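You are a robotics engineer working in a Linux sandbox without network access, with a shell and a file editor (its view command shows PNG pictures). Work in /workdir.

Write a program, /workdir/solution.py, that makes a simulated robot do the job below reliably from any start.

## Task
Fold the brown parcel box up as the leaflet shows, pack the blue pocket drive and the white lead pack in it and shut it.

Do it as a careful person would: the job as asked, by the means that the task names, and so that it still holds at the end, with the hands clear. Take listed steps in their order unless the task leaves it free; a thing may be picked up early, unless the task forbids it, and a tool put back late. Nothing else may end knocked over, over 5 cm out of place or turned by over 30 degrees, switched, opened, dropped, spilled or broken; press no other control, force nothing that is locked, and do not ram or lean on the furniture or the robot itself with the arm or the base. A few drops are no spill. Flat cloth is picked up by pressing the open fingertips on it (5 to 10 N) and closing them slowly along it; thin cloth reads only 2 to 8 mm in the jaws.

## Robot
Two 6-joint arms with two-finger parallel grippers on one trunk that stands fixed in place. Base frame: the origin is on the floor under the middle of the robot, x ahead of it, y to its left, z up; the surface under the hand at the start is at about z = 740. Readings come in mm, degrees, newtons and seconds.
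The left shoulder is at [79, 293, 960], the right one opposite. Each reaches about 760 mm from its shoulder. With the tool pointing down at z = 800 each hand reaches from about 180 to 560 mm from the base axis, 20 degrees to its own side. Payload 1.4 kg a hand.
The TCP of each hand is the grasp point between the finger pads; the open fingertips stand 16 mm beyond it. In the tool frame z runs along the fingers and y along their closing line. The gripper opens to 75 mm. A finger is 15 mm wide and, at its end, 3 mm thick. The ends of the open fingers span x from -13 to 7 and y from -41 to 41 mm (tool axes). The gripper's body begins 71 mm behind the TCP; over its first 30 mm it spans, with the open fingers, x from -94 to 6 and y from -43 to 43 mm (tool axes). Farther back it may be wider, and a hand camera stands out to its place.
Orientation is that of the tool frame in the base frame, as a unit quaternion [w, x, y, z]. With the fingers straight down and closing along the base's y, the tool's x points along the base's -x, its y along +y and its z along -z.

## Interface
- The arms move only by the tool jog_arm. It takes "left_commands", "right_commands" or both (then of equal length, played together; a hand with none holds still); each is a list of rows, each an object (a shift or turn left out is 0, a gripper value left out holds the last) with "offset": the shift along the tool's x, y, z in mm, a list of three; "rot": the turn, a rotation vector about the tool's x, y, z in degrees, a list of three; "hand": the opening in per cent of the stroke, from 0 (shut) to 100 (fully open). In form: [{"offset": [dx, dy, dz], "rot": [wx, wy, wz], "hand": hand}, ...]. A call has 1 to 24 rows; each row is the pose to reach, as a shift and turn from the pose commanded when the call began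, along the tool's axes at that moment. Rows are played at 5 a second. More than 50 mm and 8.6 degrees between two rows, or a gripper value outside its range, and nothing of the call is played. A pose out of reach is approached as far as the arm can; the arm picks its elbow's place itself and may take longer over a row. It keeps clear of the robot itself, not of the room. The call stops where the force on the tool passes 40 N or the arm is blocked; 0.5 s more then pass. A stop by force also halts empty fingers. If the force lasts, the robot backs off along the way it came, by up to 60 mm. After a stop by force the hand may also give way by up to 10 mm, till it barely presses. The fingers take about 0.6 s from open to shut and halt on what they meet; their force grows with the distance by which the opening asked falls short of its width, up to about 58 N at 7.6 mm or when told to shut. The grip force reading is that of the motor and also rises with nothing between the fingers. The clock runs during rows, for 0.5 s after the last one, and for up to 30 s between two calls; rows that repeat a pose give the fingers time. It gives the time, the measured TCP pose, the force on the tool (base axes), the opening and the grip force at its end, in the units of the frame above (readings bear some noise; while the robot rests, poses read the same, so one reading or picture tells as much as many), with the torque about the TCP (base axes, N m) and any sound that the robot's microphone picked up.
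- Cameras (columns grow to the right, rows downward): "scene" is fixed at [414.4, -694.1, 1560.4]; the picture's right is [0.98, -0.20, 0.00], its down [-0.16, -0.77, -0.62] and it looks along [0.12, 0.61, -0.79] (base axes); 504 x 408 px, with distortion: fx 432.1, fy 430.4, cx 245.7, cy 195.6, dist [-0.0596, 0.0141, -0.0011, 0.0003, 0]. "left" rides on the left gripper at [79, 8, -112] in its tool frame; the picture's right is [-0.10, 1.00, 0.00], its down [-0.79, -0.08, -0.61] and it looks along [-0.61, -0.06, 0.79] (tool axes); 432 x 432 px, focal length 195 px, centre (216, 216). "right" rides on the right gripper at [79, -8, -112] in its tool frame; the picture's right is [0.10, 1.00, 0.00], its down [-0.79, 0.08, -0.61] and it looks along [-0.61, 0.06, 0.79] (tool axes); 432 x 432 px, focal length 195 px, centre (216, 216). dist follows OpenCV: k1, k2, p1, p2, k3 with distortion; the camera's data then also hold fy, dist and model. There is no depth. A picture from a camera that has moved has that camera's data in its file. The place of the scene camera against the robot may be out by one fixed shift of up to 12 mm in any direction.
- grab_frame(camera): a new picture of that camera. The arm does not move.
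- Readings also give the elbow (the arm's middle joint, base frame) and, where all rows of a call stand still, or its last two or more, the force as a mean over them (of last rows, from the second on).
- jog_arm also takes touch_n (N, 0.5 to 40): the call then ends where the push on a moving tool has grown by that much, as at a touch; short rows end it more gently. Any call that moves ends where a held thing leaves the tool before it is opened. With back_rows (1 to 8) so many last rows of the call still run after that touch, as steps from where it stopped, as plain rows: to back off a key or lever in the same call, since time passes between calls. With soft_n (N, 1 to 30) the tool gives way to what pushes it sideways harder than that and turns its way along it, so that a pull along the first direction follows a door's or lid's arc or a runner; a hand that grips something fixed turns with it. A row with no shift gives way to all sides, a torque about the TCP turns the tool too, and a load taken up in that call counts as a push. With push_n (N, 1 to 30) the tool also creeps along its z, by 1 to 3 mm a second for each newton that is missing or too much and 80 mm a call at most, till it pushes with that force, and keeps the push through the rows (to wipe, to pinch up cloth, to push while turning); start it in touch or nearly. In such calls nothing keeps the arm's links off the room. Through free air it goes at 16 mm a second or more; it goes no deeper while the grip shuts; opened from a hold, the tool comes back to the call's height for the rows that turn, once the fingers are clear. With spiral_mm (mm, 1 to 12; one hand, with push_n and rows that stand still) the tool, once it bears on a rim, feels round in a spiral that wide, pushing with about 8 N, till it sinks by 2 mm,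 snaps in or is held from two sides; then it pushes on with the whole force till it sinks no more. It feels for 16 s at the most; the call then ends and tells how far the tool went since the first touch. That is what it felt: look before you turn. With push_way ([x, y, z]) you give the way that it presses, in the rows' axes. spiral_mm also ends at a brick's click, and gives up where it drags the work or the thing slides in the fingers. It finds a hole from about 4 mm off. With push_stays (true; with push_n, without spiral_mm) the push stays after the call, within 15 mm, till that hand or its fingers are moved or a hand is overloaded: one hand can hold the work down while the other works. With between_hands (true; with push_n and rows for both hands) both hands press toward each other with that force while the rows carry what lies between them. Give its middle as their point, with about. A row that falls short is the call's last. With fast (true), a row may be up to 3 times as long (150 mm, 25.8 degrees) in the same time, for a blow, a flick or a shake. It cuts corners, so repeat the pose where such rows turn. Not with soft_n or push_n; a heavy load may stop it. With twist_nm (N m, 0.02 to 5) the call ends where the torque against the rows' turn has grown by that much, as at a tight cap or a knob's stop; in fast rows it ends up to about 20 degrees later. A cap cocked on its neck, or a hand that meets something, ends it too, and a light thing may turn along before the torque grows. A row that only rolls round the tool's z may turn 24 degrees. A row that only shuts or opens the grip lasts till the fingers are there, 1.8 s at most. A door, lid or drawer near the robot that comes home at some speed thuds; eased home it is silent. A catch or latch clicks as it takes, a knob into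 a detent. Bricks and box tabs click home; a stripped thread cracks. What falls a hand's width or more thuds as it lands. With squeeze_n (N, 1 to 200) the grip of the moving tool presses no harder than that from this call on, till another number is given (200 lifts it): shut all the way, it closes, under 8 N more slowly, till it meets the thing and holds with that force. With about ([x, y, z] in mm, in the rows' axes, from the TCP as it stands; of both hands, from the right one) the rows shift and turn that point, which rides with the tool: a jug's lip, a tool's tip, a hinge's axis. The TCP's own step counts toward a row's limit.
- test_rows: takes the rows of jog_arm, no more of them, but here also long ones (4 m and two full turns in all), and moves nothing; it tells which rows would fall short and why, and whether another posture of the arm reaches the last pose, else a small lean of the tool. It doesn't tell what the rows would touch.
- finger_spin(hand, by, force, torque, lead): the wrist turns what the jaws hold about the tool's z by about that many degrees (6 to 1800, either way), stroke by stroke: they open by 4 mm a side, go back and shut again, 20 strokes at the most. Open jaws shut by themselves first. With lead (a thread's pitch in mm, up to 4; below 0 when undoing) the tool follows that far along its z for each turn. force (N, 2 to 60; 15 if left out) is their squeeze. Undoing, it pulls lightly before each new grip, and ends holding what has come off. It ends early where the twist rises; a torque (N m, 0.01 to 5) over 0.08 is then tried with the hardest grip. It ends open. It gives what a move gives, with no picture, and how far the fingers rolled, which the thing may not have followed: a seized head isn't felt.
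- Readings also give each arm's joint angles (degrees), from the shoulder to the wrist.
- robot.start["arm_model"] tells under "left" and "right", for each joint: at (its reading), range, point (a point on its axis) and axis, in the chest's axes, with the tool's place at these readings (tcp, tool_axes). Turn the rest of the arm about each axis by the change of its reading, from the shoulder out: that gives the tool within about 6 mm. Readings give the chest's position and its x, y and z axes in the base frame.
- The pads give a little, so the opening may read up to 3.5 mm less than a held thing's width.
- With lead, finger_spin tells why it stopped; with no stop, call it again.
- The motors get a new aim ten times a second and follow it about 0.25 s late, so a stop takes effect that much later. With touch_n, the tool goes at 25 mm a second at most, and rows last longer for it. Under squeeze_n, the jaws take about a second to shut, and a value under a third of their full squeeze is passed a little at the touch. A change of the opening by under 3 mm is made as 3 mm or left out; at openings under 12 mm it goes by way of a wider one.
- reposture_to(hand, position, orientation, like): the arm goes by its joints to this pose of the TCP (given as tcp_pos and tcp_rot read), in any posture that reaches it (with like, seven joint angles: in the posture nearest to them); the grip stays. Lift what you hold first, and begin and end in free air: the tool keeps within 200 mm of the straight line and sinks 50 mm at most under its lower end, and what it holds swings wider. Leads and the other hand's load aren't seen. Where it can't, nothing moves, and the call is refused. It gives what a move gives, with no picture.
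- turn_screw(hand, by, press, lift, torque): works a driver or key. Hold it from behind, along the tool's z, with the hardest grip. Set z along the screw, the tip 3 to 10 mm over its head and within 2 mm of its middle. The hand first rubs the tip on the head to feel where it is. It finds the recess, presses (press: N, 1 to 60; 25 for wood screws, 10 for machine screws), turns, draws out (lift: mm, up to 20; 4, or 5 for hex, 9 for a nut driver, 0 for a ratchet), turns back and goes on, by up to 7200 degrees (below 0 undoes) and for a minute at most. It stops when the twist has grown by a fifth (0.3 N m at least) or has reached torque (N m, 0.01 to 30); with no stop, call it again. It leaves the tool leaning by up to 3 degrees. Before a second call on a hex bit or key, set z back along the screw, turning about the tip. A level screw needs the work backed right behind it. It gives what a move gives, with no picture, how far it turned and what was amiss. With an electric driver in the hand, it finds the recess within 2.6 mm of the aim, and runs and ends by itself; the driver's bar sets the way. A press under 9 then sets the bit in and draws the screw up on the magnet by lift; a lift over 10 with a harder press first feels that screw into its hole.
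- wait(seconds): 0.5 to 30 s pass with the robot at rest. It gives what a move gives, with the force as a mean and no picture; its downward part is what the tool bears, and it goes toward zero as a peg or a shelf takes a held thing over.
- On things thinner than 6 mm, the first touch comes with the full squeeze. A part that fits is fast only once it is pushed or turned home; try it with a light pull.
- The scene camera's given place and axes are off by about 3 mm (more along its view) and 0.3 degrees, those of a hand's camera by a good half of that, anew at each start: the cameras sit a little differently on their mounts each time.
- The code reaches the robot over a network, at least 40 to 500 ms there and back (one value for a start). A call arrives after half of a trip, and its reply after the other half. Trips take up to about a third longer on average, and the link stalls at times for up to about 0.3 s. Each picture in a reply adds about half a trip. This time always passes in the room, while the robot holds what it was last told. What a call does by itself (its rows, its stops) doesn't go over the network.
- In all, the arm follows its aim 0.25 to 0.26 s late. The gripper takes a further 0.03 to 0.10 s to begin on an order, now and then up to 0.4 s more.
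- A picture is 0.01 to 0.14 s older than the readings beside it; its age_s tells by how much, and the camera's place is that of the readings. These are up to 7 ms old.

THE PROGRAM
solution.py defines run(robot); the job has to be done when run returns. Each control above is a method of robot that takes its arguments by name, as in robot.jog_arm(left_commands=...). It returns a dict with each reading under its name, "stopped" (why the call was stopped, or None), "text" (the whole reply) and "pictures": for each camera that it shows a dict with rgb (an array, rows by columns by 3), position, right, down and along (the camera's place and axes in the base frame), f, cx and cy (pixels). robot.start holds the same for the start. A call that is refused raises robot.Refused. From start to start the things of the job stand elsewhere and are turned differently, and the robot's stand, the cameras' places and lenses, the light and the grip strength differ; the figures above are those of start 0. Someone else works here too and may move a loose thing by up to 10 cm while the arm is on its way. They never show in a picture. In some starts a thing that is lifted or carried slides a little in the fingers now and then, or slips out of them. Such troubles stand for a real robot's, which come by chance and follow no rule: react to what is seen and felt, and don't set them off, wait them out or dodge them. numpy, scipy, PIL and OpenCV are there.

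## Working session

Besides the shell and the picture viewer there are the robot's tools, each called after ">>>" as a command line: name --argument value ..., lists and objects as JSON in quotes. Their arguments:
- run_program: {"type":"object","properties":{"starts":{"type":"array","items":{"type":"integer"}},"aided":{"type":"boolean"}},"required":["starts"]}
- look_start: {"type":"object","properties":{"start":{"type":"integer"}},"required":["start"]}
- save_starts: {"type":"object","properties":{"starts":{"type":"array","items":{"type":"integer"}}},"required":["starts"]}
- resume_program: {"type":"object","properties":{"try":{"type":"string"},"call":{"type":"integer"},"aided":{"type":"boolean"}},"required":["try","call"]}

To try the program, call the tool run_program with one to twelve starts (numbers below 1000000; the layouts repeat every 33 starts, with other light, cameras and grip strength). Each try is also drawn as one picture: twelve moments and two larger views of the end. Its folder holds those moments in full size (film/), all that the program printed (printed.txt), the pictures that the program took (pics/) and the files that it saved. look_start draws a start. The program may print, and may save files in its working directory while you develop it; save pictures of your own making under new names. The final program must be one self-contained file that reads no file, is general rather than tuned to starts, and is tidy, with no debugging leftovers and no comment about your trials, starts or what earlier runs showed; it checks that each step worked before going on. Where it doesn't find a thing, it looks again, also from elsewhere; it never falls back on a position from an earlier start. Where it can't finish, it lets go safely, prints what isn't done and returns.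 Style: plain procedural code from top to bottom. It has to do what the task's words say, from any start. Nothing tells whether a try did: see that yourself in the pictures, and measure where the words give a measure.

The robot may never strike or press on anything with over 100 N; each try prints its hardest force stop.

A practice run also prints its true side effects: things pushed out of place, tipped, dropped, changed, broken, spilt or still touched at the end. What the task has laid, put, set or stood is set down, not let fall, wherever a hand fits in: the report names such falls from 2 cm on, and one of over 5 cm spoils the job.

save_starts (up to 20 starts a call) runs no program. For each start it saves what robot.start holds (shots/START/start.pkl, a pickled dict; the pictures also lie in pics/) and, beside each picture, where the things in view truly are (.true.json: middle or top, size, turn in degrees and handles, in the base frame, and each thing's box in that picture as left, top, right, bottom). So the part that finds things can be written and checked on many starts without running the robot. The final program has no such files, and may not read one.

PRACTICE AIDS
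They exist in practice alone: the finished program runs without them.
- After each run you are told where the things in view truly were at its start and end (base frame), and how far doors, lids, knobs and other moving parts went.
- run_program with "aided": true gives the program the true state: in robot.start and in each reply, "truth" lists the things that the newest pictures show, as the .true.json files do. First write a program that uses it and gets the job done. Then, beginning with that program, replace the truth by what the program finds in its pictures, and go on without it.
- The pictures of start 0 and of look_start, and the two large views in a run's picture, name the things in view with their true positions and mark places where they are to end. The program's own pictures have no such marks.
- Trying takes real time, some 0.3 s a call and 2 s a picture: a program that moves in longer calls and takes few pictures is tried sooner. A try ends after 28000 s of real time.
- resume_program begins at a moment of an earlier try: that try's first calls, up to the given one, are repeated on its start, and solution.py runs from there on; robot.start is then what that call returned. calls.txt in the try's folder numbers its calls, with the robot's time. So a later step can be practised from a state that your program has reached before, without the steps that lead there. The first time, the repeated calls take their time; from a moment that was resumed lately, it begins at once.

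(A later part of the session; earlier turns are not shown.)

```bash
cd /workdir; cat f/d_motion.py; cat f/e_look.py
```

```text
# ---------------------------------------------------------------- moving

def call(name, **arguments):
    try:
        reply = getattr(S['robot'], name)(**arguments)
    except S['robot'].Refused as refusal:
        raise Failed(f'a call was refused ({refusal})')
    if name != 'grab_frame':
        S['reply'] = reply
    S['clicks'] += str(reply.get('heard', '')).count('click')
    return reply


def reachable(hand, T):
    q, stretch = joints_for(hand, T)
    return T if stretch > 0 and (LOW < q).all() and (q < HIGH).all() else chain(hand, np.clip(q, LOW, HIGH))[2]


def play(moves, mm=40.0, rest=1, **options):
    """Runs the hands through their lists of (commanded pose, jaws) together, in rows of mm at the most."""
    rows = {hand: [(S['command'][hand], S['jaws'][hand])] for hand in moves}
    for i in range(max(map(len, moves.values())) + rest):
        legs = {hand: (rows[hand][-1], path[min(i, len(path) - 1)]) for hand, path in moves.items()}
        n = int(max(max(np.divide(apart(a[0], b[0]), (mm, 8.2))) for a, b in legs.values())) + 1
        for hand, (a, b) in legs.items():
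            rows[hand] += [(reachable(hand, blend(a[0], b[0], t)), a[1] + t * (b[1] - a[1])) for t in np.arange(1, n + 1) / n]
    rows = {hand: path[1:] for hand, path in rows.items()}
    while all(rows.values()):
        for hand, path in rows.items():
            steps = [(inv(S['command'][hand]) @ T, jaws) for T, jaws in path[:24]]
            options[hand + '_commands'] = [dict(offset=D[:3, 3].tolist(), rot=turn_vector(D[:3, :3]).tolist(),
                                                hand=float(np.clip(100 * jaws / OPEN, 0, 100))) for D, jaws in steps]
        reply = call('jog_arm', **options)
        stop = reply['stopped'] or ''
        short = max([0.0] + [float(n) + 1 for n in re.findall(r'short by ([\d.]+) mm', reply['text'])])
        row = re.search(r'row (\d+)', stop) or re.search(r'as far as the arm can: row (\d+)', reply['text'])
        done = int(row.group(1)) if row else len(steps)
        S['trail'].append({hand: [(S['command'][hand], S['jaws'][hand])] + path[:max(done - 2, 0) if stop else done]
                           for hand, path in rows.items()})
        for hand, path in rows.items():
            S['command'][hand], S['jaws'][hand] = path[done - 1]
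            if stop or short > 10:
                S['command'][hand] = read_pose(reply, hand)
            if stop or short or 'push_n' in options:
                S['adrift'].add(hand)
            rows[hand] = path[done:] or (path[-1:] if stop else [])
        if short > 10:
            for hand in rows:
                anchor(hand)
            raise Failed('a pose was out of reach')
        if stop and 'left the tool' not in stop:
            S['stops'] += 1
            raise Failed(stop)
        if stop and S['carrying']:
            S['trail'] = []
            raise Failed(stop)
        if stop or short and all(rows.values()):
            return play(rows, mm, 0, **options)


def follow(paths, mm=40.0, rest=1, **options):
    """Runs the hands through waypoints given in the box's frame."""
    B = pose_of(S['box'])
    follow_in_room({hand: [moved(B, point) for point in path] for hand, path in paths.items()}, mm, rest, **options)


def follow_in_room(paths, mm=40.0, rest=1, **options):
    play({hand: [(command_for(hand, point), point['jaws']) for point in path] for hand, path in paths.items()},
         mm, rest, **options)


def anchor(hand):
    """Rows count from the commanded pose, which pushes and stops alter: in free air, sets it anew."""
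    reply = S['reply']
    distance, angle = apart(read_pose(reply, hand), S['command'][hand])
    if hand in S['adrift'] or distance > 5 or angle > 1.5:
        T = S['command'][hand] = reachable(hand, read_pose(reply, hand))
        S['adrift'].discard(hand)
        with suppress(Failed):
            call('reposture_to', hand=hand, position=T[:3, 3].tolist(), like=list(reply[hand + '_joint angles']),
                 orientation=np.roll(Rotation.from_matrix(T[:3, :3]).as_quat(), 1).tolist())


def forget_trail(hand):
    for moves in S['trail']:
        moves.pop(hand, None)


def travel(hand, waypoint):
    """Goes through free air to a waypoint in the room: by the joints, and without sinking on the way."""
    for _ in range(2):
        forget_trail(hand)
        anchor(hand)
        ends = [S['command'][hand], command_for(hand, waypoint)]
        if max(apart(*ends)) < 0.5 and S['jaws'][hand] == waypoint['jaws']:
            return
        start, end = (joints_for(hand, T)[0] for T in ends)
        n = int(max(np.abs(end - start).max() / 6, apart(*ends)[0] / 40)) + 2
        poses = [chain(hand, q)[2] for q in np.linspace(start, end, n)]
        for T, z in zip(poses, np.linspace(ends[0][2, 3], ends[1][2, 3], n)):
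            T[2, 3] = max(T[2, 3], z)
        play({hand: [(T, waypoint['jaws']) for T in poses[1:]]}, 49)
    forget_trail(hand)


def go_to(hand, waypoint):
    travel(hand, moved(pose_of(S['box']), waypoint))


def hand_now(hand):
    """The waypoint at which the hand stands."""
    T = true_pose(hand, read_pose(S['reply'], hand), S['fit'][hand])
    return touch(at(T, (-3, 0, TIP)), T[:3, :3], jaws=S['jaws'][hand])


def above(hand, waypoint, height):
    """The waypoint at that height: straight up, or a little toward the shoulder where the arm is stretched."""
    climb, inward = TABLE + height - waypoint['point'][2], unit((arm_base(hand) - waypoint['point']) * (1, 1, 0))
    tops = [beside(waypoint, climb * Z + shift * inward) for shift in (0, 15, 30, 60, 90)]
    return tops[np.minimum(reach_margin(hand, np.array([top['pose'] for top in tops])), 1).argmax()]


def rise(hand, height):
    here = hand_now(hand)
    if here['point'][2] < TABLE + height - 5:
        follow_in_room({hand: [above(hand, here, height)]}, 30)


def free_height():
    """A height at which a hand passes over all of the box."""
    return max(110.0, points_of(S['box'])[:, 2].max() + 40)


def park(hand):
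    spot = touch((300, 380 * SIDE[hand], TABLE + 190), tool_axes((-1, SIDE[hand], 0)), jaws=OPEN)
    if np.linalg.norm(hand_now(hand)['point'] - spot['point']) > 30:
        rise(hand, min(free_height(), 190))
        travel(hand, spot)


def other(hand):
    return HANDS[hand == 'left']


def back_off():
    """After a step went wrong: the hands go back the way they came, till they are in free air again."""
    S['carrying'] = False
    for moves in [moves for moves in S['trail'][::-1] if moves]:
        with suppress(Failed):
            play({hand: rows[::-1] for hand, rows in moves.items()}, 49, 0)
    S['trail'] = []


def until(what, done, act, tries):
    """Acts and looks again till the step is seen to be done."""
    for left in range(tries, -1, -1):
        try:
            S['trail'] = []
            if done():
                return
            if left:
                act()
        except Failed as trouble:
            print(f'{what}: {trouble}.')
            back_off()
    raise Failed(what + ' did not work')
# ---------------------------------------------------------------- looking

def camera_at(hand, read, fit):
    return true_pose(hand, read, fit) @ S['camera'][hand] @ frame(fit[14:17], turn(fit[11:14]))


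def shoot(camera):
    view = new_view(call('grab_frame', camera=camera)['pictures'][camera])
    if camera == 'scene':
        return dict(view, pose=S['camera']['scene'])
    read = view['pose'] @ inv(S['camera'][camera])
    return dict(view, hand=camera, read=read, pose=camera_at(camera, read, S['fit'][camera]))


def view_from(hand, point, side, height):
    """Takes a picture with the fingers over the point and the camera on that side, or from as near as the arm gets."""
    toward = unit((arm_base(hand) - point) * (1, 1, 0))
    options = [touch((*(point + shift * toward)[:2], TABLE + height), tool_axes(unit(side) + swing * toward, lean), jaws=OPEN)
               for shift in (0, 30, 60, 100, 150, 200, -40, -80) for swing in (0, 0.4, 1, 3) for lean in (22, 10, 32)]
    margins = reach_margin(hand, np.array([option['pose'] for option in options]))
    rise(hand, min(height, free_height()))
    travel(hand, options[np.minimum(margins, 4).argmax()])
    return shoot(hand)


def find_blank():
    """Finds the flat blank with the scene camera, looking again with the arms drawn back where it is not clear."""
    box = S['box']
    for hand in (None,) + HANDS:
        if hand:
            park(hand)
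        view = shoot('scene')
        box['place'], match = find_anywhere([view], box)
        if match > 0.4 and fit_outline([view], box, (6, 3, 3))[0] > 0.7:
            return view
    raise Failed('the blank was not found')


def calibration_poses(hand, count):
    """Poses from which the hand's camera sees the blank, as unlike one another in their joint angles as can be."""
    B, options = pose_of(S['box']), []
    for aim, swing, lean, roll, distance in lattice((-110, 0, 110, 210), range(0, 360, 30), (-20, 0, 20, 35),
                                                    (-30, 0, 30), (210, 260)):
        R = turn(Z, swing) @ turn(X, roll) @ tool_axes(X, lean)
        T = frame(at(B, (0, aim, 0)) - R @ (S['camera'][hand][:3, 3] + distance * unit((-0.15, 0, 1))), R)
        if at(T, (0, 0, TIP))[2] > TABLE + 65 and max(T[0, 3] - 20, at(T, WRIST_IN_TOOL)[0]) < min(B[0, 3] + 40, 500):
            options.append(T)
    options = np.array(options)
    options = options[(reach_margin(hand, options) > 8) & (options[:, 0, 3] > 260)]
    q = joints_for(hand, options)[0] * (2, 1, 1, 1, 1.5, 0.6)
    chosen = [np.linalg.norm(q - q.mean(0), axis=1).argmin()]
    while len(chosen) < count:
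        chosen.append(np.linalg.norm(q[:, None] - q[chosen], axis=2).min(1).argmax())
    chosen[1:] = sorted(chosen[1:], key=lambda k: q[k, 5])
    return [touch(at(T, (-3, 0, TIP)), T[:3, :3], jaws=OPEN) for T in options[chosen]]


def sight_blank(view, rough):
    """The blank's pose as the camera sees it, with the weights of its six parts; None where it is not seen well."""
    blank = dict(S['box'])
    search_place([view], blank, 80 if rough else 24, 12 if rough else 4)
    match, (V,), slopes = fit_outline([view], blank, (16, 10, 6, 3, 3) if rough else (8, 4, 3), None, 0.01, (5, 15))
    slopes = slopes[:, 3:]
    if match < 0.8 or len(slopes) < 60:
        return None
    spread, axes = np.linalg.eigh(np.linalg.inv(slopes.T @ slopes) * 0.25 + np.diag([0.1**2] * 3 + [0.5**2] * 3))
    return dict(hand=view['hand'], read=view['read'], V=V, weights=(axes / np.sqrt(spread)).T)


def fit_arms(sightings, rough_place):
    """Fits both arms' errors and the blank's place to all sightings of it; gives how badly each one fits."""
    spread = np.concatenate([ARM_SPREAD, ARM_SPREAD, (8, 8, 0.5)])
    mean = np.concatenate([ARM_MEAN, ARM_MEAN, rough_place])

    def parts(x):
        values = mean + x * spread
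        return dict(left=values[:17], right=values[17:34]), values[34:]

    def misfit(x):
        fits, place = parts(x)
        errors = []
        for one in sightings:
            E = inv(camera_at(one['hand'], one['read'], fits[one['hand']])) @ on_table(place) @ inv(one['V'])
            errors.append(one['weights'] @ np.concatenate([turn_vector(E[:3, :3]), E[:3, 3]]))
        return np.concatenate(errors + [x])

    start = (np.concatenate([S['fit']['left'], S['fit']['right'], S['box']['place']]) - mean) / spread
    result = least_squares(misfit, least_squares(misfit, start, max_nfev=3).x, loss='soft_l1', f_scale=2, max_nfev=8)
    S['fit'], S['box']['place'] = parts(result.x)
    return np.linalg.norm(result.fun[:6 * len(sightings)].reshape(-1, 6), axis=1)


def calibrate():
    """Learns where the hands truly are from pictures of the flat blank, which must lie still meanwhile."""
    box, sightings = S['box'], []
    find_blank()
    rough_place = box['place']
    for hand in HANDS[::-1]:
        park(other(hand))
        for waypoint in calibration_poses(hand, 8):
            travel(hand, waypoint)
            known = sum(one['hand'] == hand for one in sightings)
            S['views'].append(shoot(hand))
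            sighting = sight_blank(S['views'][-1], known < 3)
            if sighting:
                sightings.append(sighting)
                misfits = fit_arms(sightings, rough_place)
        park(hand)
        if sum(one['hand'] == hand for one in sightings) < 5:
            raise Failed(f'the {hand} camera saw too little of the blank')
    blank, view = dict(box, place=rough_place), shoot('scene')
    if fit_outline([view], blank, (6, 3))[0] < 0.6 or np.abs(blank['place'] - rough_place).max() > 4 or misfits.max() > 12:
        raise Failed('the blank was moved')
    S['camera']['scene'] = on_table(box['place']) @ inv(on_table(blank['place'])) @ S['camera']['scene']
    S['views'].append(dict(view, pose=S['camera']['scene']))
    S['calibrated'] = True


def follow_box(views, creases, reach):
    """Updates the box's place and those creases (name: least and greatest angle) from the views, if they fit."""
    box = dict(S['box'], angles=dict(S['box']['angles']))
    search_place(views, box, reach, reach / 3)
    fit_outline(views, box, (5,), {name: 8.0 if name in creases else 2.0 for name in box['angles']})
    box['angles'] = dict(S['box']['angles'])
    for name, (low, high) in creases.items():
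        search_crease(views, box, name, low, high)
    match = fit_outline(views, box, (4, 3), {name: 3.0 if name in creases else 1.5 for name in box['angles']})[0]
    if match > 0.78:
        S['box']['place'] = box['place']
        S['box']['angles'].update({name: box['angles'][name] for name in creases})
    return match > 0.78


def view_of_box(hand, y):
    B = pose_of(S['box'])
    return view_from(hand, at(B, (0, y, 0)), B[:3, 1] * (1 if hand == S['back hand'] else -1), free_height())


def look_at_box(spots, creases=None):
    """Looks from the spots (hand: y on the box); where the box is not found, from farther off and all around."""
    creases = creases or {}
    views = [view_of_box(hand, y) for hand, y in spots.items()]
    if follow_box(views, creases, 32):
        return
    for hand in HANDS:
        park(hand)
    B = pose_of(S['box'])
    views = [shoot('scene')] + [view_from(hand, B[:3, 3] + 170 * SIDE[hand] * Y, SIDE[hand] * Y, 200) for hand in HANDS]
    search_place(views, S['box'], 130, 45)
    for hand in HANDS:
        park(hand)
    everything = {name: (-5, angle + 20) for name, angle in S['box']['angles'].items() if angle > 5}
    if not follow_box(views[1:] + [view_of_box(hand, y) for hand, y in spots.items()], {**everything, **creases}, 32):
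        raise Failed('the box was not made out')


SURVEY = [('left', (420, 330)), ('left', (440, 130)), ('right', (420, -130)), ('right', (420, -400))]


def survey_view(hand, spot):
    return view_from(hand, np.array([*spot, TABLE]), SIDE[hand] * Y, 200)


def spot_item(item, views):
    """Takes the item's place from the view that shows it best, if one does."""
    place, match = max((find_anywhere([view], item) for view in views), key=lambda found: found[1])
    item['place'] = place if match > 0.55 else None
    return match > 0.55


def find_item(item):
    """Looks for an item, on the table or on the card, from one spot after another."""
    for hand, spot in SURVEY[:2] + [('left', (520, 200)), ('left', (330, 230)), ('left', (420, 0))] + SURVEY[2:]:
        park(other(hand))
        views = [survey_view(hand, spot), shoot('scene')]
        if spot_item(item, [dict(view, table=view['table'] + view['card']) for view in views]):
            return
    raise Failed(f"the {item['name']} was not found")


def survey():
    """Finds the items, and charts how far each cell is from the table's rim and from what stands on the table."""
    for view in S['views']:
        if 'hand' in view:
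            view['pose'] = camera_at(view['hand'], view['read'], S['fit'][view['hand']])
    views = []
    for hand, spot in SURVEY:
        park(other(hand))
        views.append(survey_view(hand, spot))
    free = (top_view(S['views'] + views, 'table') > 0.7).astype(np.uint8)
    for item in S['items']:
        if not spot_item(item, views[:2] + S['views'][-1:]):
            find_item(item)
    patches = cv2.connectedComponents(cv2.morphologyEx(free, cv2.MORPH_OPEN, np.ones((5, 5))))[1]
    large = (patches > 0) & (np.bincount(patches.ravel())[patches] > 600)
    top = cv2.fillConvexPoly(np.zeros_like(free), cv2.convexHull(cv2.findNonZero(large.astype(np.uint8))), 1)
    for thing in [S['box']] + S['items']:
        cells = (at(pose_of(thing), thing['points'])[:, :2] - CORNER) / CELL
        for k in range(len(thing['panels'])):
            cv2.fillConvexPoly(free, cv2.convexHull(cells[thing['owner'] == k, ::-1].astype(np.int32)), 1)
    free = cv2.morphologyEx(cv2.morphologyEx(free, cv2.MORPH_CLOSE, np.ones((9, 9))) & top, cv2.MORPH_OPEN, np.ones((9, 9)))
    patches = cv2.connectedComponents(free)[1]
    free = (patches == np.bincount(patches[free > 0]).argmax()).astype(np.uint8)
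    in_front = (free.cumsum(0) == 0) & (free.sum(0) > 25)
    for name, inside in (('footing', free), ('room', free | in_front)):
        inward, outward = (cv2.distanceTransform(part, cv2.DIST_L2, 5) for part in (inside, 1 - inside))
        S[name] = (inward - outward) * CELL
    S['views'] = []


def charted(name, points):
    cell = np.clip((points[..., :2] - CORNER) / CELL + 0.5, 0, np.array(CELLS) - 1).astype(int)
    return S[name][cell[..., 0], cell[..., 1]]
```

```bash
cd /workdir; cat f/g_fold.py
```

```text
# ---------------------------------------------------------------- folding

# Creases that one hand folds alone: a point on it, the bearing of its panel, the panel's length, where to look from.
CREASES = {'side+': ((HALF_X, 0), 0, WALL, 70), 'side-': ((-HALF_X, 0), 180, WALL, 70),
           'wing+': ((WING_X, 220), 0, WING, 260), 'wing-': ((-WING_X, 220), 180, WING, 260),
           'flap': ((0, 283.5), 90, FLAP, 280)}
TUCK = 118.0


def crease_stroke(name, camera_side, press=20.0):
    """One fingertip pins the card inside the crease; the other takes the panel's edge and rolls it over that tip.

    Folded card springs back by half, so a stroke begins where the last one left the panel, and the last one
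    presses the panel nearly flat. Gives the way down, the pinned part and the rest."""
    point, heading, length, _ = CREASES[name]
    K, angle, most = frame((*point, 0), turn(Z, heading)), max(S['box']['angles'][name], 0), 38.0
    inset = 10 if angle < 4 else min(66 - length * cos(angle), length + 7)
    tilt, span, rim = -3, inset + length * cos(angle), length * sin(angle)

    def axes(roll):
        return turn(Y, -roll) @ tool_axes(camera_side * Y)

    def pin(roll, gap, force, lift=0.0, jaws=None, inward=0.0, lead=0.0):
        return moved(K, touch((-inset - inward, 0, CARD + lift), axes(roll), gap, (lead, 0, -force), -X, jaws=jaws))

    def gap_at(roll, overlap=rim - span * sin(tilt)):
        """The opening at which the panel's edge lies that far up the outer finger."""
        return min(inset * cos(roll) + np.sqrt(max(length**2 - (overlap + inset * sin(roll))**2, 0)), OPEN)

    def flatten(fold, force):
        s = inset * sin(most)
        along, up = s * cos(fold) + 1.5 * sin(fold), s * sin(fold) - 1.5 * cos(fold) + 1.5
        gap, slant = np.hypot(inset + along, up - CARD), 0.6 * (180 - fold)
        roll = min(most, bearing(up - CARD - 2, inset + along))
        return moved(K, touch((along, 0, up), axes(roll), gap, (-force * sin(slant), 0, -force * cos(slant))))

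    down = [pin(tilt, min(span + 11, OPEN), force, lift, inward=3) for lift, force in
            ((55 + rim, 0), (15 + rim, 0), (17, 0), (4, 0), (-1, 0), (0, 0.4 * press), (0, 0.8 * press))]
    rolls, pinned, flat = np.linspace(tilt, most, 9), down[-1:] * 2, []
    if angle < 55:
        gap = gap_at(most)
        pinned += [pin(tilt, span, press, jaws=span - 13)] * 4
        pinned += [pin(a, gap_at(a), press, jaws=gap_at(a) - 13) for a in rolls[1:]]
        if angle > 27:
            gaps = np.linspace(gap, inset * cos(most), 5)[1:]
            pinned += [pin(most, gap, press, jaws=max(gap - 13, gaps[-1] - 4), lead=-3) for gap in gaps]
            gap = gaps[-1]
    else:
        gap, folds = inset * cos(most) + 1.5, np.linspace(134, 166 if length == WALL else 175, 7)
        gaps = np.linspace(OPEN, gap, 11)
        rolls = np.interp(-gaps, [-gap_at(a, 12) for a in rolls], rolls)
        pinned += [pin(a, OPEN, press, lead=-a / 16) for a in np.linspace(tilt, rolls[0], 6)[1:-1]]
        pinned += [pin(a, g, press - 3, lead=-a / 10) for a, g in zip(rolls, gaps)]
        flat = [flatten(fold, length / 3) for fold in folds] + [flatten(folds[-1], length / 3)] * 4
        flat += [flatten(fold, length / 3 * (fold - 110) / 66) for fold in folds[-2::-1]] + [pin(most, gap, press / 2)]
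    out = [pin(most - 20 * t, gap + t * (OPEN - gap), press * (0.9 - 0.8 * t), lead=2) for t in np.arange(1, 7) / 6]
    out += [pin(most - back, OPEN, 0, lift) for lift, back in ((4, 20), (25, 26), (55, 32), (90, 36))]
    return down, pinned + pinned[-1:], flat + out


def bear_down(hand, waypoint):
    """Goes lower or higher till the hand presses down as hard as the waypoint says; gives how much lower."""
    sink = 0.0
    for _ in range(3):
        missing = -waypoint['push'][2] - S['reply'][hand + '_contact_force'][2]
        if abs(missing) < 3.5:
            break
        sink += np.clip(missing / 4, -3, 3)
        follow({hand: [moved(frame(-sink * Z), waypoint)]})
    return sink


def fold_alone(name, enough, tries):
    """Folds a side, a wing or the flap till it stays at that angle."""
    box, behind = S['box'], -1 if name[-1] == '-' else 1
    ways = [(hand, side * behind * outward(hand)[1]) for hand in (S['back hand'], S['front hand']) for side in MARK]
    if name[:4] != 'side':
        ways = ways[:2]
    used, stops, strokes = [ways[0][0], (box['angles'][name] - 5, box['angles'][name] + 5)], S['stops'], []

    def done():
        hand, limits = used
        park(other(hand))
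        creases = {name: limits}
        if name[:4] == 'side' and limits[1] > 90:
            creases.update({ear + name[4]: (-35, 8) for ear in ('front ear', 'back ear')})
        look_at_box({hand: CREASES[name][3] * outward(hand)[1]}, creases)
        return box['angles'][name] >= enough - np.clip(sum(angle > 70 for angle in strokes) - 2, 0, 4)

    def act():
        hand, side = ways[ready_for([{hand: sum(crease_stroke(name, side), [])} for hand, side in ways], 5)]
        before = box['angles'][name]
        press = max((20 if before < 55 else 15) - 2 * (S['stops'] - stops), 11)
        down, pinned, out = crease_stroke(name, side, press)
        used[:] = hand, (max(before - 8, -2), min(before + 55, 102))
        park(other(hand))
        go_to(hand, down[0])
        follow({hand: down}, 25)
        lower = frame(-Z * bear_down(hand, down[-1]))
        follow({hand: [moved(lower, point) for point in pinned]}, squeeze_n=14)
        follow({hand: [moved(lower, point) for point in out]})
        strokes.append(before)
        box['angles'][name] = np.interp(before, (0, 25, 54, 55, 90), (12, 48, 72, 84, 92))

    until(f'Folding the {name}', done, act, tries)


def hand_axes(hand, lean, roll=0.0):
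    return turn(Y, roll) @ tool_axes(outward(hand), lean)


def hold_path(hand, y, force):
    """Closed fingers come down on the base and pin it."""
    return [touch((0, y, CARD + z), hand_axes(hand, 33), push=-f * Z, across=4)
            for z, f in ((90, 0), (50, 0), (15, 0), (4, 0), (0, 0), (0, force / 2), (0, force))]


def hold(hand, path):
    go_to(hand, path[0])
    follow({hand: path}, 20)


def let_go(hand, path):
    follow({hand: path[-3::-1]})


def ear_job(end, s):
    """One hand clamps the side wall; the other swings its ear round and squeezes it back against that wall."""
    worker = S['front hand'] if end < 0 else S['back hand']
    holder, name, tilt = other(worker), ('front ear' if end < 0 else 'back ear') + MARK[s], 85.5
    up, R = np.array([s * cos(tilt), 0, sin(tilt)]), hand_axes(holder, 38, s * (90 - tilt))
    grip = np.array([s * HALF_X, 63 if end < 0 else -38, CARD / 2]) + 26 * up
    clamp = [touch(grip + z * up, R, jaws=jaws, push=-force * Z)
             for z, jaws, force in ((70, 37, 0), (30, 37, 0), (0, 37, 0), (0, 0, 0), (0, 0, 6), (0, 0, 12))]
    R = hand_axes(worker, 25) if s > 0 else hand_axes(worker, 27, 12)
    hinge = np.array([s * (HALF_X + 45 * cos(tilt)), end * EAR_Y, 28])

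    def swing(angle, effort=1.0):
        along, off = np.array([-s * sin(angle), end * cos(angle), 0]), np.array([s * cos(angle), end * sin(angle), 0])
        point = hinge + np.interp(angle, (100, 140), (35, 25)) * along + (1.5 + 13 * max(cos(angle), 0) + 12 * abs(sin(angle))) * off
        gap = s * (hinge - point)[0] + 1.5
        if angle < 140:
            gap = np.clip(gap + np.interp(angle, (110, 140), (20, 0)), 20, OPEN)
        return touch(point, R, gap, -effort * np.interp(angle, (0, 90, 130, 145), (0, 2, 2.4, 0)) * off, -s * X)

    start = min(S['box']['angles'][name], 60)
    first = swing(start - 18, 0)
    sweep = [beside(first, 50 * Z), beside(first, 20 * Z), first] + [swing(a) for a in np.arange(start, 100, 11)]
    squeeze = [swing(a) for a in np.linspace(105, 168, 9)] + [dict(swing(168), jaws=jaws) for jaws in (11, 11, 8, 8)]
    back = [swing(a, 0) for a in np.linspace(168, 70, 7)[1:]]
    return name, holder, worker, clamp, sweep, squeeze, back + [beside(back[-1], 50 * Z)]


def ear_needs(end, s):
    _, holder, worker, clamp, sweep, squeeze, back = ear_job(end, s)
    return {holder: clamp, worker: sweep + squeeze + back}


def look_with_both(creases=None, front=-130, back=130):
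    look_at_box({S['front hand']: front, S['back hand']: back}, creases)


def fold_ear(end, s):
    box, name = S['box'], ear_job(end, s)[0]
    limits, strokes = [box['angles'][name] - 12, box['angles'][name] + 12], []

    def done():
        side = box['angles']['side' + MARK[s]]
        look_with_both({name: limits, 'side' + MARK[s]: (side - 6, side + 6)})
        return box['angles'][name] >= (83 if len(strokes) < 3 else 78)

    def act():
        if box['angles']['side' + MARK[s]] < 72 and box['angles']['front ear' + MARK[s]] < 30:
            return fold_alone('side' + MARK[s], 81.5, 14)
        ready_for([ear_needs(end, s)])
        _, holder, worker, clamp, sweep, squeeze, back = ear_job(end, s)
        limits[:] = min(box['angles'][name], 40) - 15, 110
        make_room(worker)
        go_to(holder, clamp[0])
        follow({holder: clamp[:3]}, 30)
        follow({holder: clamp[3:4] * 4 + clamp[4:]}, squeeze_n=200)
        go_to(worker, sweep[0])
        follow({worker: sweep})
        follow({worker: squeeze}, squeeze_n=25)
        follow({worker: back})
        box['angles'][name] = 88.0
        strokes.append(name)
        follow({holder: [clamp[3], beside(clamp[3], NONE, 20), clamp[2], clamp[2], clamp[0]]})

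    until(f'Folding the {name}', done, act, 5)


def make_room(hand):
    """Keeps the hand on its own side of the box, so that the other one can come in."""
    if at(inv(pose_of(S['box'])), hand_now(hand)['point']) @ outward(hand) < 115:
        park(hand)


def across_axes(lean):
    """The jaws close along the box's y, the camera faces the robot, and the top leans to the box's front."""
    return turn(X, lean) @ tool_axes(X)


def across_touch(point, lean, gap=0.0, push=NONE, way=Y, jaws=None):
    return touch(point, across_axes(lean), gap, push, way, -2, jaws)


def frontward(angle):
    return np.array([0, -cos(angle), sin(angle)])


def on_front(wall, top, inner, s):
    """The point s mm down the outside of the inner wall, for these angles of the front's three creases."""
    angle = wall + top + inner
    return (np.array([-10, -HALF_Y, CARD / 2]) + WALL * frontward(wall) + STRIP * frontward(wall + top)
            + s * frontward(angle) + CARD / 2 * frontward(angle - 90))


def front_angles():
    return np.array([max(S['box']['angles'][name], 0) for name in ('front', 'top', 'inner')])


def front_lift():
    """A finger feels along the table for the front's far edge and lifts it by friction. Gives these three parts."""
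    rest = front_angles()
    edge = on_front(*rest, INNER)
    overlap = min(edge[2], 12)

    def at_edge(point, inward=0.0, down=0.0):
        return across_touch(point - overlap * Z, 8, 50, (0, inward, -down), -Y)

    way = [at_edge(edge - 8 * Y + z * Z) for z in (60, 20, 5)]
    feel = [at_edge(edge - 8 * Y, 0, 4)] * 5 + [at_edge(edge, force, 4) for force in (0, 3, 6, 8, 8, 8, 6)]
    lift = [at_edge(on_front(*rest + (a, *[np.interp(a, (0, 15, 60), (0, 7, 13))] * 2), INNER), 5.5 - a / 35)
            for a in (*np.linspace(-0.6, 2, 10), 3, 5, 8, 13, *np.linspace(20, 68 - rest[0], 6))]
    return way, feel, lift + [beside(lift[-1], (0, -y, z)) for y, z in ((5, -2), (30, -8), (50, 10))]


def front_roll(lever=21):
    """Brings the front wall up and the inner wall over the ears, and squeezes the two nearly together.

    The finger squeezes lever mm down the inner wall: near the crease it folds the strip, farther on the wall itself."""
    rest = front_angles()

    def rolling(*angles, inward=0.0, down=0.0):
        point, edge = on_front(*angles, 21), on_front(*angles, INNER)
        point = edge - 26 * Z if edge[1] < point[1] else point
        return across_touch(np.maximum(point - 2 * sin(sum(angles)) * Y, (0, -200, 21)), 25, 38, (0, inward, -down))

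    def raising(wall, gap):
        point = np.array([-10, -HALF_Y, CARD / 2]) + 35 * frontward(wall) + CARD / 2 * frontward(wall - 90)
        return across_touch(point, 52, gap, np.interp(wall, (50, 88), (0, 4)) * frontward(wall + 90), -Y)

    def squeezing(inner, s, lean):
        point = on_front(86, 92, inner, s)
        return across_touch(point, lean, (point[1] + 85.3) / cos(lean), 250 / s * cos(178 + inner) * Z)

    if rest[1] + rest[2] < 42:
        first = rolling(*rest)
        stages = [(*rest, 0, 0), (*np.maximum(rest, (88, 6, 5)), 4, 0), (*np.maximum(rest, (91, 14, 9)), 7, 1),
                  (*np.maximum(rest, (91, 38, 12)), 5, 7), (90, 62, 14, 3, 10), (81, 78, 15, -2, 9), (87, 90, 18, 1, 10)]
        over = [beside(first, (0, -15, z)) for z in (70, 30, 0)] + [first]
        for a, b, n in zip(stages, stages[1:], (10, 5, 5, 5, 5, 5)):
            over += [rolling(*row[:3], inward=row[3], down=row[4]) for row in np.linspace(a, b, n + 1)[1:]]
    else:
        first = raising(rest[0] - 14, OPEN)
        over = [beside(first, d * frontward(38)) for d in (90, 40, 0)]
        over += [raising(wall, OPEN) for wall in np.linspace(rest[0] - 8, 88, 8)] + [raising(88, gap) for gap in (60, 48, 40)]
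    return over, [squeezing(*row) for row in np.linspace((28, lever, 22), (74, max(lever - 4, 26), 0), 10)]


def on_walls(gap, z, down=0.0, lean=0.0, jaws=None):
    """The jaws stand astride the double front wall, one finger on its outside."""
    return across_touch((-10, -83.1, z), lean, gap, -down * Z, -Y, jaws)


def front_tabs():
    """The jaws slide down and shut the double wall over its slots. Gives these two parts and the way out."""
    lower = [on_walls(*row) for row in ((19, 24, 4), (22, 17, 6), (26, 10, 6), (28, 7, 4), (28, 10, -1))]
    close = [on_walls(gap, 11) for gap in (24, 20, 16)] + [on_walls(9.7, 11, jaws=7.5)] * 6
    out = [on_walls(gap, 10, 0, lean) for gap, lean in np.linspace((13, 0), (OPEN, 42), 9)]
    return lower, close, out + [beside(out[-1], (0, -y, z)) for y, z in ((15, 8), (45, 35), (70, 80))]


def tab_press():
    """While the front hand keeps the double wall shut, the back hand pushes its top down. Gives the way there too."""
    def on_top(y, z, down=0.0):
        return touch((64, y, z), across_axes(-56) @ turn(Y, -10), push=-down * Z)

    shares = (0, 0.3, 0.6, 0.8, 1, 1, 1, 1, 1, 0.6, 0.2, 0)
    return ([on_top(y, z) for y, z in ((20, 120), (-45, 85), (-80, 66), (-80, 59))],
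            {S['back hand']: [on_top(-80, 55, 20 * share) for share in shares],
             S['front hand']: [on_walls(9.7, 11, 22 * share, jaws=7.5) for share in shares]})


def front_press():
    """Both fingertips lie across the double wall and push its top down till its tabs are home."""
    hand, steps = S['front hand'], ((90, 0), (58, 0), (54, 0), (52, 8), (52, 16), (52, 24))
    paths = [[touch((0, -75, z), tool_axes(side * Y), push=-down * Z, jaws=50) for z, down in steps] for side in MARK]
    path = paths[ready_for([{hand: path} for path in paths])]
    park(other(hand))
    rise(hand, free_height())
    go_to(hand, path[0])
    follow({hand: path}, 20)
    follow({hand: [moved(frame(-Z * bear_down(hand, path[-1])), path[-1])] * 4 + path[-2::-1]}, 20)


def front_needs():
    path = sum(front_lift() + front_roll() + front_tabs(), [])
    way, press = tab_press()
    return {S['back hand']: hold_path(S['back hand'], 45, 18) + way + press[S['back hand']], S['front hand']: path}


def fold_front():
    box, front, back = S['box'], S['front hand'], S['back hand']
    pin, limits, presses, stops = hold_path(back, 45, 18), {'front': (-2, 55)}, [], []

    def pin_base():
        ready_for([front_needs()])
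        make_room(front)
        hold(back, pin)

    def raised():
        look_with_both(limits, -160)
        return box['angles']['front'] > 25

    def lift():
        pin_base()
        way, feel, up = front_lift()
        go_to(front, way[0])
        follow({front: way}, 25, 0)
        follow({front: feel}, **({'push_n': 4} if box['angles']['front'] < 5 else {}))
        follow({front: up})
        limits.update(top=(-3, 30))
        let_go(back, pin)

    def locked():
        look_with_both(limits)
        return box['angles']['front'] > 82 and len(presses) >= (1 if S['clicks'] >= 2 else 3)

    def lock():
        if box['angles']['front'] > 82:
            presses.append(front)
            return front_press()
        pin_base()
        stops.append(S['stops'])
        (over, squeeze), (lower, close, out) = front_roll(34 if stops[-1] > stops[-2] else 21), front_tabs()
        way, press = tab_press()
        go_to(front, over[0])
        box['angles'].update(front=48.0, top=45.0, inner=50.0)
        limits.update(front=(-2, 96), top=(0, 100), inner=(0, 110))
        follow({front: over})
        follow({front: squeeze + lower}, squeeze_n=200)
        follow({front: close})
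        let_go(back, pin)
        go_to(back, way[0])
        follow({back: way}, 25)
        follow(press)
        follow({back: way[::-1]}, 25)
        follow({front: out})
        if S['clicks']:
            box['angles'].update(front=90.0, top=88.0, inner=92.0)
            limits.clear()

    until('Lifting the front', raised, lift, 6)
    stops.append(S['stops'])
    until('Locking the front wall', locked, lock, 7)


def backward(angle):
    return np.array([0, cos(angle), sin(angle)])


def on_lid(wall, lid, s, off=0.0):
    """The point s mm along the lid and off mm outside it."""
    return np.array([0, HALF_Y, CARD / 2]) + WALL * backward(wall) + s * backward(wall + lid) + off * backward(wall + lid - 90)


def back_swing():
    """The flap is pinched, and back wall and lid swing up by it as one. Gives the way in, the swing and the way out."""
    angles = S['box']['angles']
    start = max(angles['back'], 0)

    def on_flap(wall, jaws=0.0, s=19):
        lid = min(0.25 * (wall - start) + angles['lid'], 10)
        angle = wall + lid + np.interp(wall, (start, start + 30, 84), (angles['flap'], 45, 25))
        push = (0.8 * backward(wall + lid + 90) + 2 * backward(wall + lid)) * min((wall - start) / 15, 1) * (jaws == 0)
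        R = across_axes(angle - 90) @ turn(Y, -25)
        return touch(on_lid(wall, lid, LID) + s * backward(angle), R, push=push, across=-2, jaws=jaws)

    swing = [on_flap(start)] * 4 + [on_flap(a) for a in np.linspace(start + 3, 84, 16)] + [on_flap(84)] * 2
    swing += [on_flap(a) for a in np.linspace(84, 36, 8)[1:]]
    return ([on_flap(start, 30, s) for s in (90, 45, 19)], swing,
            [on_flap(36, jaws, s) for jaws, s in ((15, 19), (40, 19), (40, 19), (40, 70))])


def back_needs():
    return {S['front hand']: hold_path(S['front hand'], -30, 15), S['back hand']: sum(back_swing(), [])}


def raise_back():
    box, front, back = S['box'], S['front hand'], S['back hand']
    pin, limits = hold_path(front, -30, 15), {'flap': (30, 90)}

    def done():
        look_with_both(limits, back=260)
        return box['angles']['back'] > 22

    def act():
        ready_for([back_needs()])
        way_in, swing, way_out = back_swing()
        limits.update(back=(-2, 50), lid=(-12, 40))
        limits['flap'] = limits.pop('flap')
        make_room(back)
        hold(front, pin)
        go_to(back, way_in[0])
        follow({back: way_in}, 25)
        follow({back: swing + way_out}, squeeze_n=200)
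        box['angles'].update(back=31.0, lid=0.0, flap=50.0)
        let_go(front, pin)

    until('Raising the back wall', done, act, 3)


def lid_push(angle, effort=1.0, off=0.0):
    """The back hand's waypoint for the lid at that angle to the table; late on, its other finger backs the wall."""
    angles = S['box']['angles']
    start = min(angles['back'] + angles['lid'], 60)
    wall = np.interp(angle, (start, 102), (min(angles['back'], start), 90.5))
    point = on_lid(wall, angle - wall, np.interp(angle, (70, 105), (125, 66)), 1.5 + off + np.interp(angle, (30, 70), (18, 0)))
    push = effort * np.interp(angle, (start, start + 20, 100, 110), (0, 0.7, 1, 2.5)) * backward(angle + 90)
    lean = np.interp(angle, (120, 152, 168, 180), (-50, -35, -25, -22.5))
    R = across_axes(lean) @ turn(Y, np.interp(angle, (70, 120), (-15, 0)))
    return touch(point, R, np.interp(angle, (100, 125), (0, OPEN)), push, -Y, -2)


def lid_rising():
    """The back hand's waypoints that bring the back wall upright and the lid well over the box."""
    wall, lid = S['box']['angles']['back'], S['box']['angles']['lid']
    if lid < 18:
        first = lid_push(min(wall + lid, 60), 0, 8)
        return ([beside(first, (0, y, z)) for y, z in ((100, 90), (70, 10), (35, 5), (0, 0))]
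                + [lid_push(a) for a in np.linspace(min(wall + lid, 60), 150, 36)[1:]])
    behind = [(210, 110, 0, 0), (165, 35, 0, 0)] + [(y, 35, 0, (130 - y) / 20) for y in range(130, 84, -5)]
    behind += [(86, 42, 0, 2)] + [(86, 46, gap, 2) for gap in range(0, 76, 15)]
    lean = np.clip(lid - 102, -60, -45)
    return ([across_touch((0, y, z), lean, gap, -force * Y) for y, z, gap, force in behind]
            + [lid_push(a) for a in np.linspace(140, 150, 6)])


def lid_moves():
    """The stages of shutting the lid, each as hand: waypoints."""
    front, back, rest = S['front hand'], S['back hand'], min(S['box']['angles']['flap'], 75)

    def on_strip(z, force=0.0, y=-74, gap=15):
        return across_touch((0, y, z), 52, gap, (0, 0.2 * force, -force))

    def on_flap(lid, flap, off=0.0):
        point = on_lid(90.5, lid - 90.5, LID) + 28 * backward(lid + flap) + (3.5 + off) * backward(lid + flap - 90)
        return across_touch(point, 52, push=0.13 * max(flap - rest, 0) * backward(lid + flap + 90))

    together, last = np.linspace(152, 169, 9), lid_push(180, 0)
    return [{front: [on_strip(100), on_strip(65), on_strip(56), on_strip(52, 5), on_strip(52, 10), on_strip(52, 10)]},
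            {back: lid_rising()},
            {front: [on_strip(52), on_strip(60, 0, -82), on_strip(75, 0, -115, 0), on_strip(125, 0, -125, 0), on_flap(150, rest, 12)]
             + [on_flap(150, a) for a in np.linspace(rest, TUCK, 11)] + [on_flap(150, TUCK)]},
            {front: [on_flap(a, TUCK) for a in together] + [on_flap(169, TUCK)], back: [lid_push(a) for a in together]},
            {front: [on_strip(z, 0, y, 0) for y, z in ((-80, 62), (-120, 80), (-150, 100))]},
            {back: [lid_push(a) for a in (171, 173, 175, 177, 178, 179, 179, 179)] + [last]
             + [beside(last, (0, y, z)) for y, z in ((4, 3), (9, 15), (15, 30), (40, 90), (110, 100))]}]


def lid_needs():
    return {hand: sum((stage.get(hand, []) for stage in lid_moves()), []) for hand in HANDS}


def shut_lid():
    box = S['box']
    limits = {name: (box['angles'][name] - 18, box['angles'][name] + 8) for name in ('back', 'lid')}

    def done():
        if 'flap' in limits:
            views = [view_of_box(S['front hand'], -160), view_of_box(S['back hand'], 240)]
            box['angles'].update(back=88.0, lid=91.0, flap=89.0)
            if follow_box(views, {'lid': (70, 95)}, 32) and box['angles']['lid'] > 85:
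                return True
            box['angles'].update(back=52.0, lid=40.0, flap=45.0)
        look_with_both(limits, -160, 260)
        return False

    def act():
        ready_for([lid_needs()])
        stages = lid_moves()
        make_room(S['back hand'])
        limits.update(back=(20, 96), lid=(0, 85), flap=(25, 80))
        for k, stage in enumerate(stages):
            for hand, path in stage.items() if k < 2 else ():
                go_to(hand, path[0])
            follow(stage)
        box['angles'].update(back=88.0, lid=91.0, flap=89.0)

    until('Shutting the lid', done, act, 4)
```

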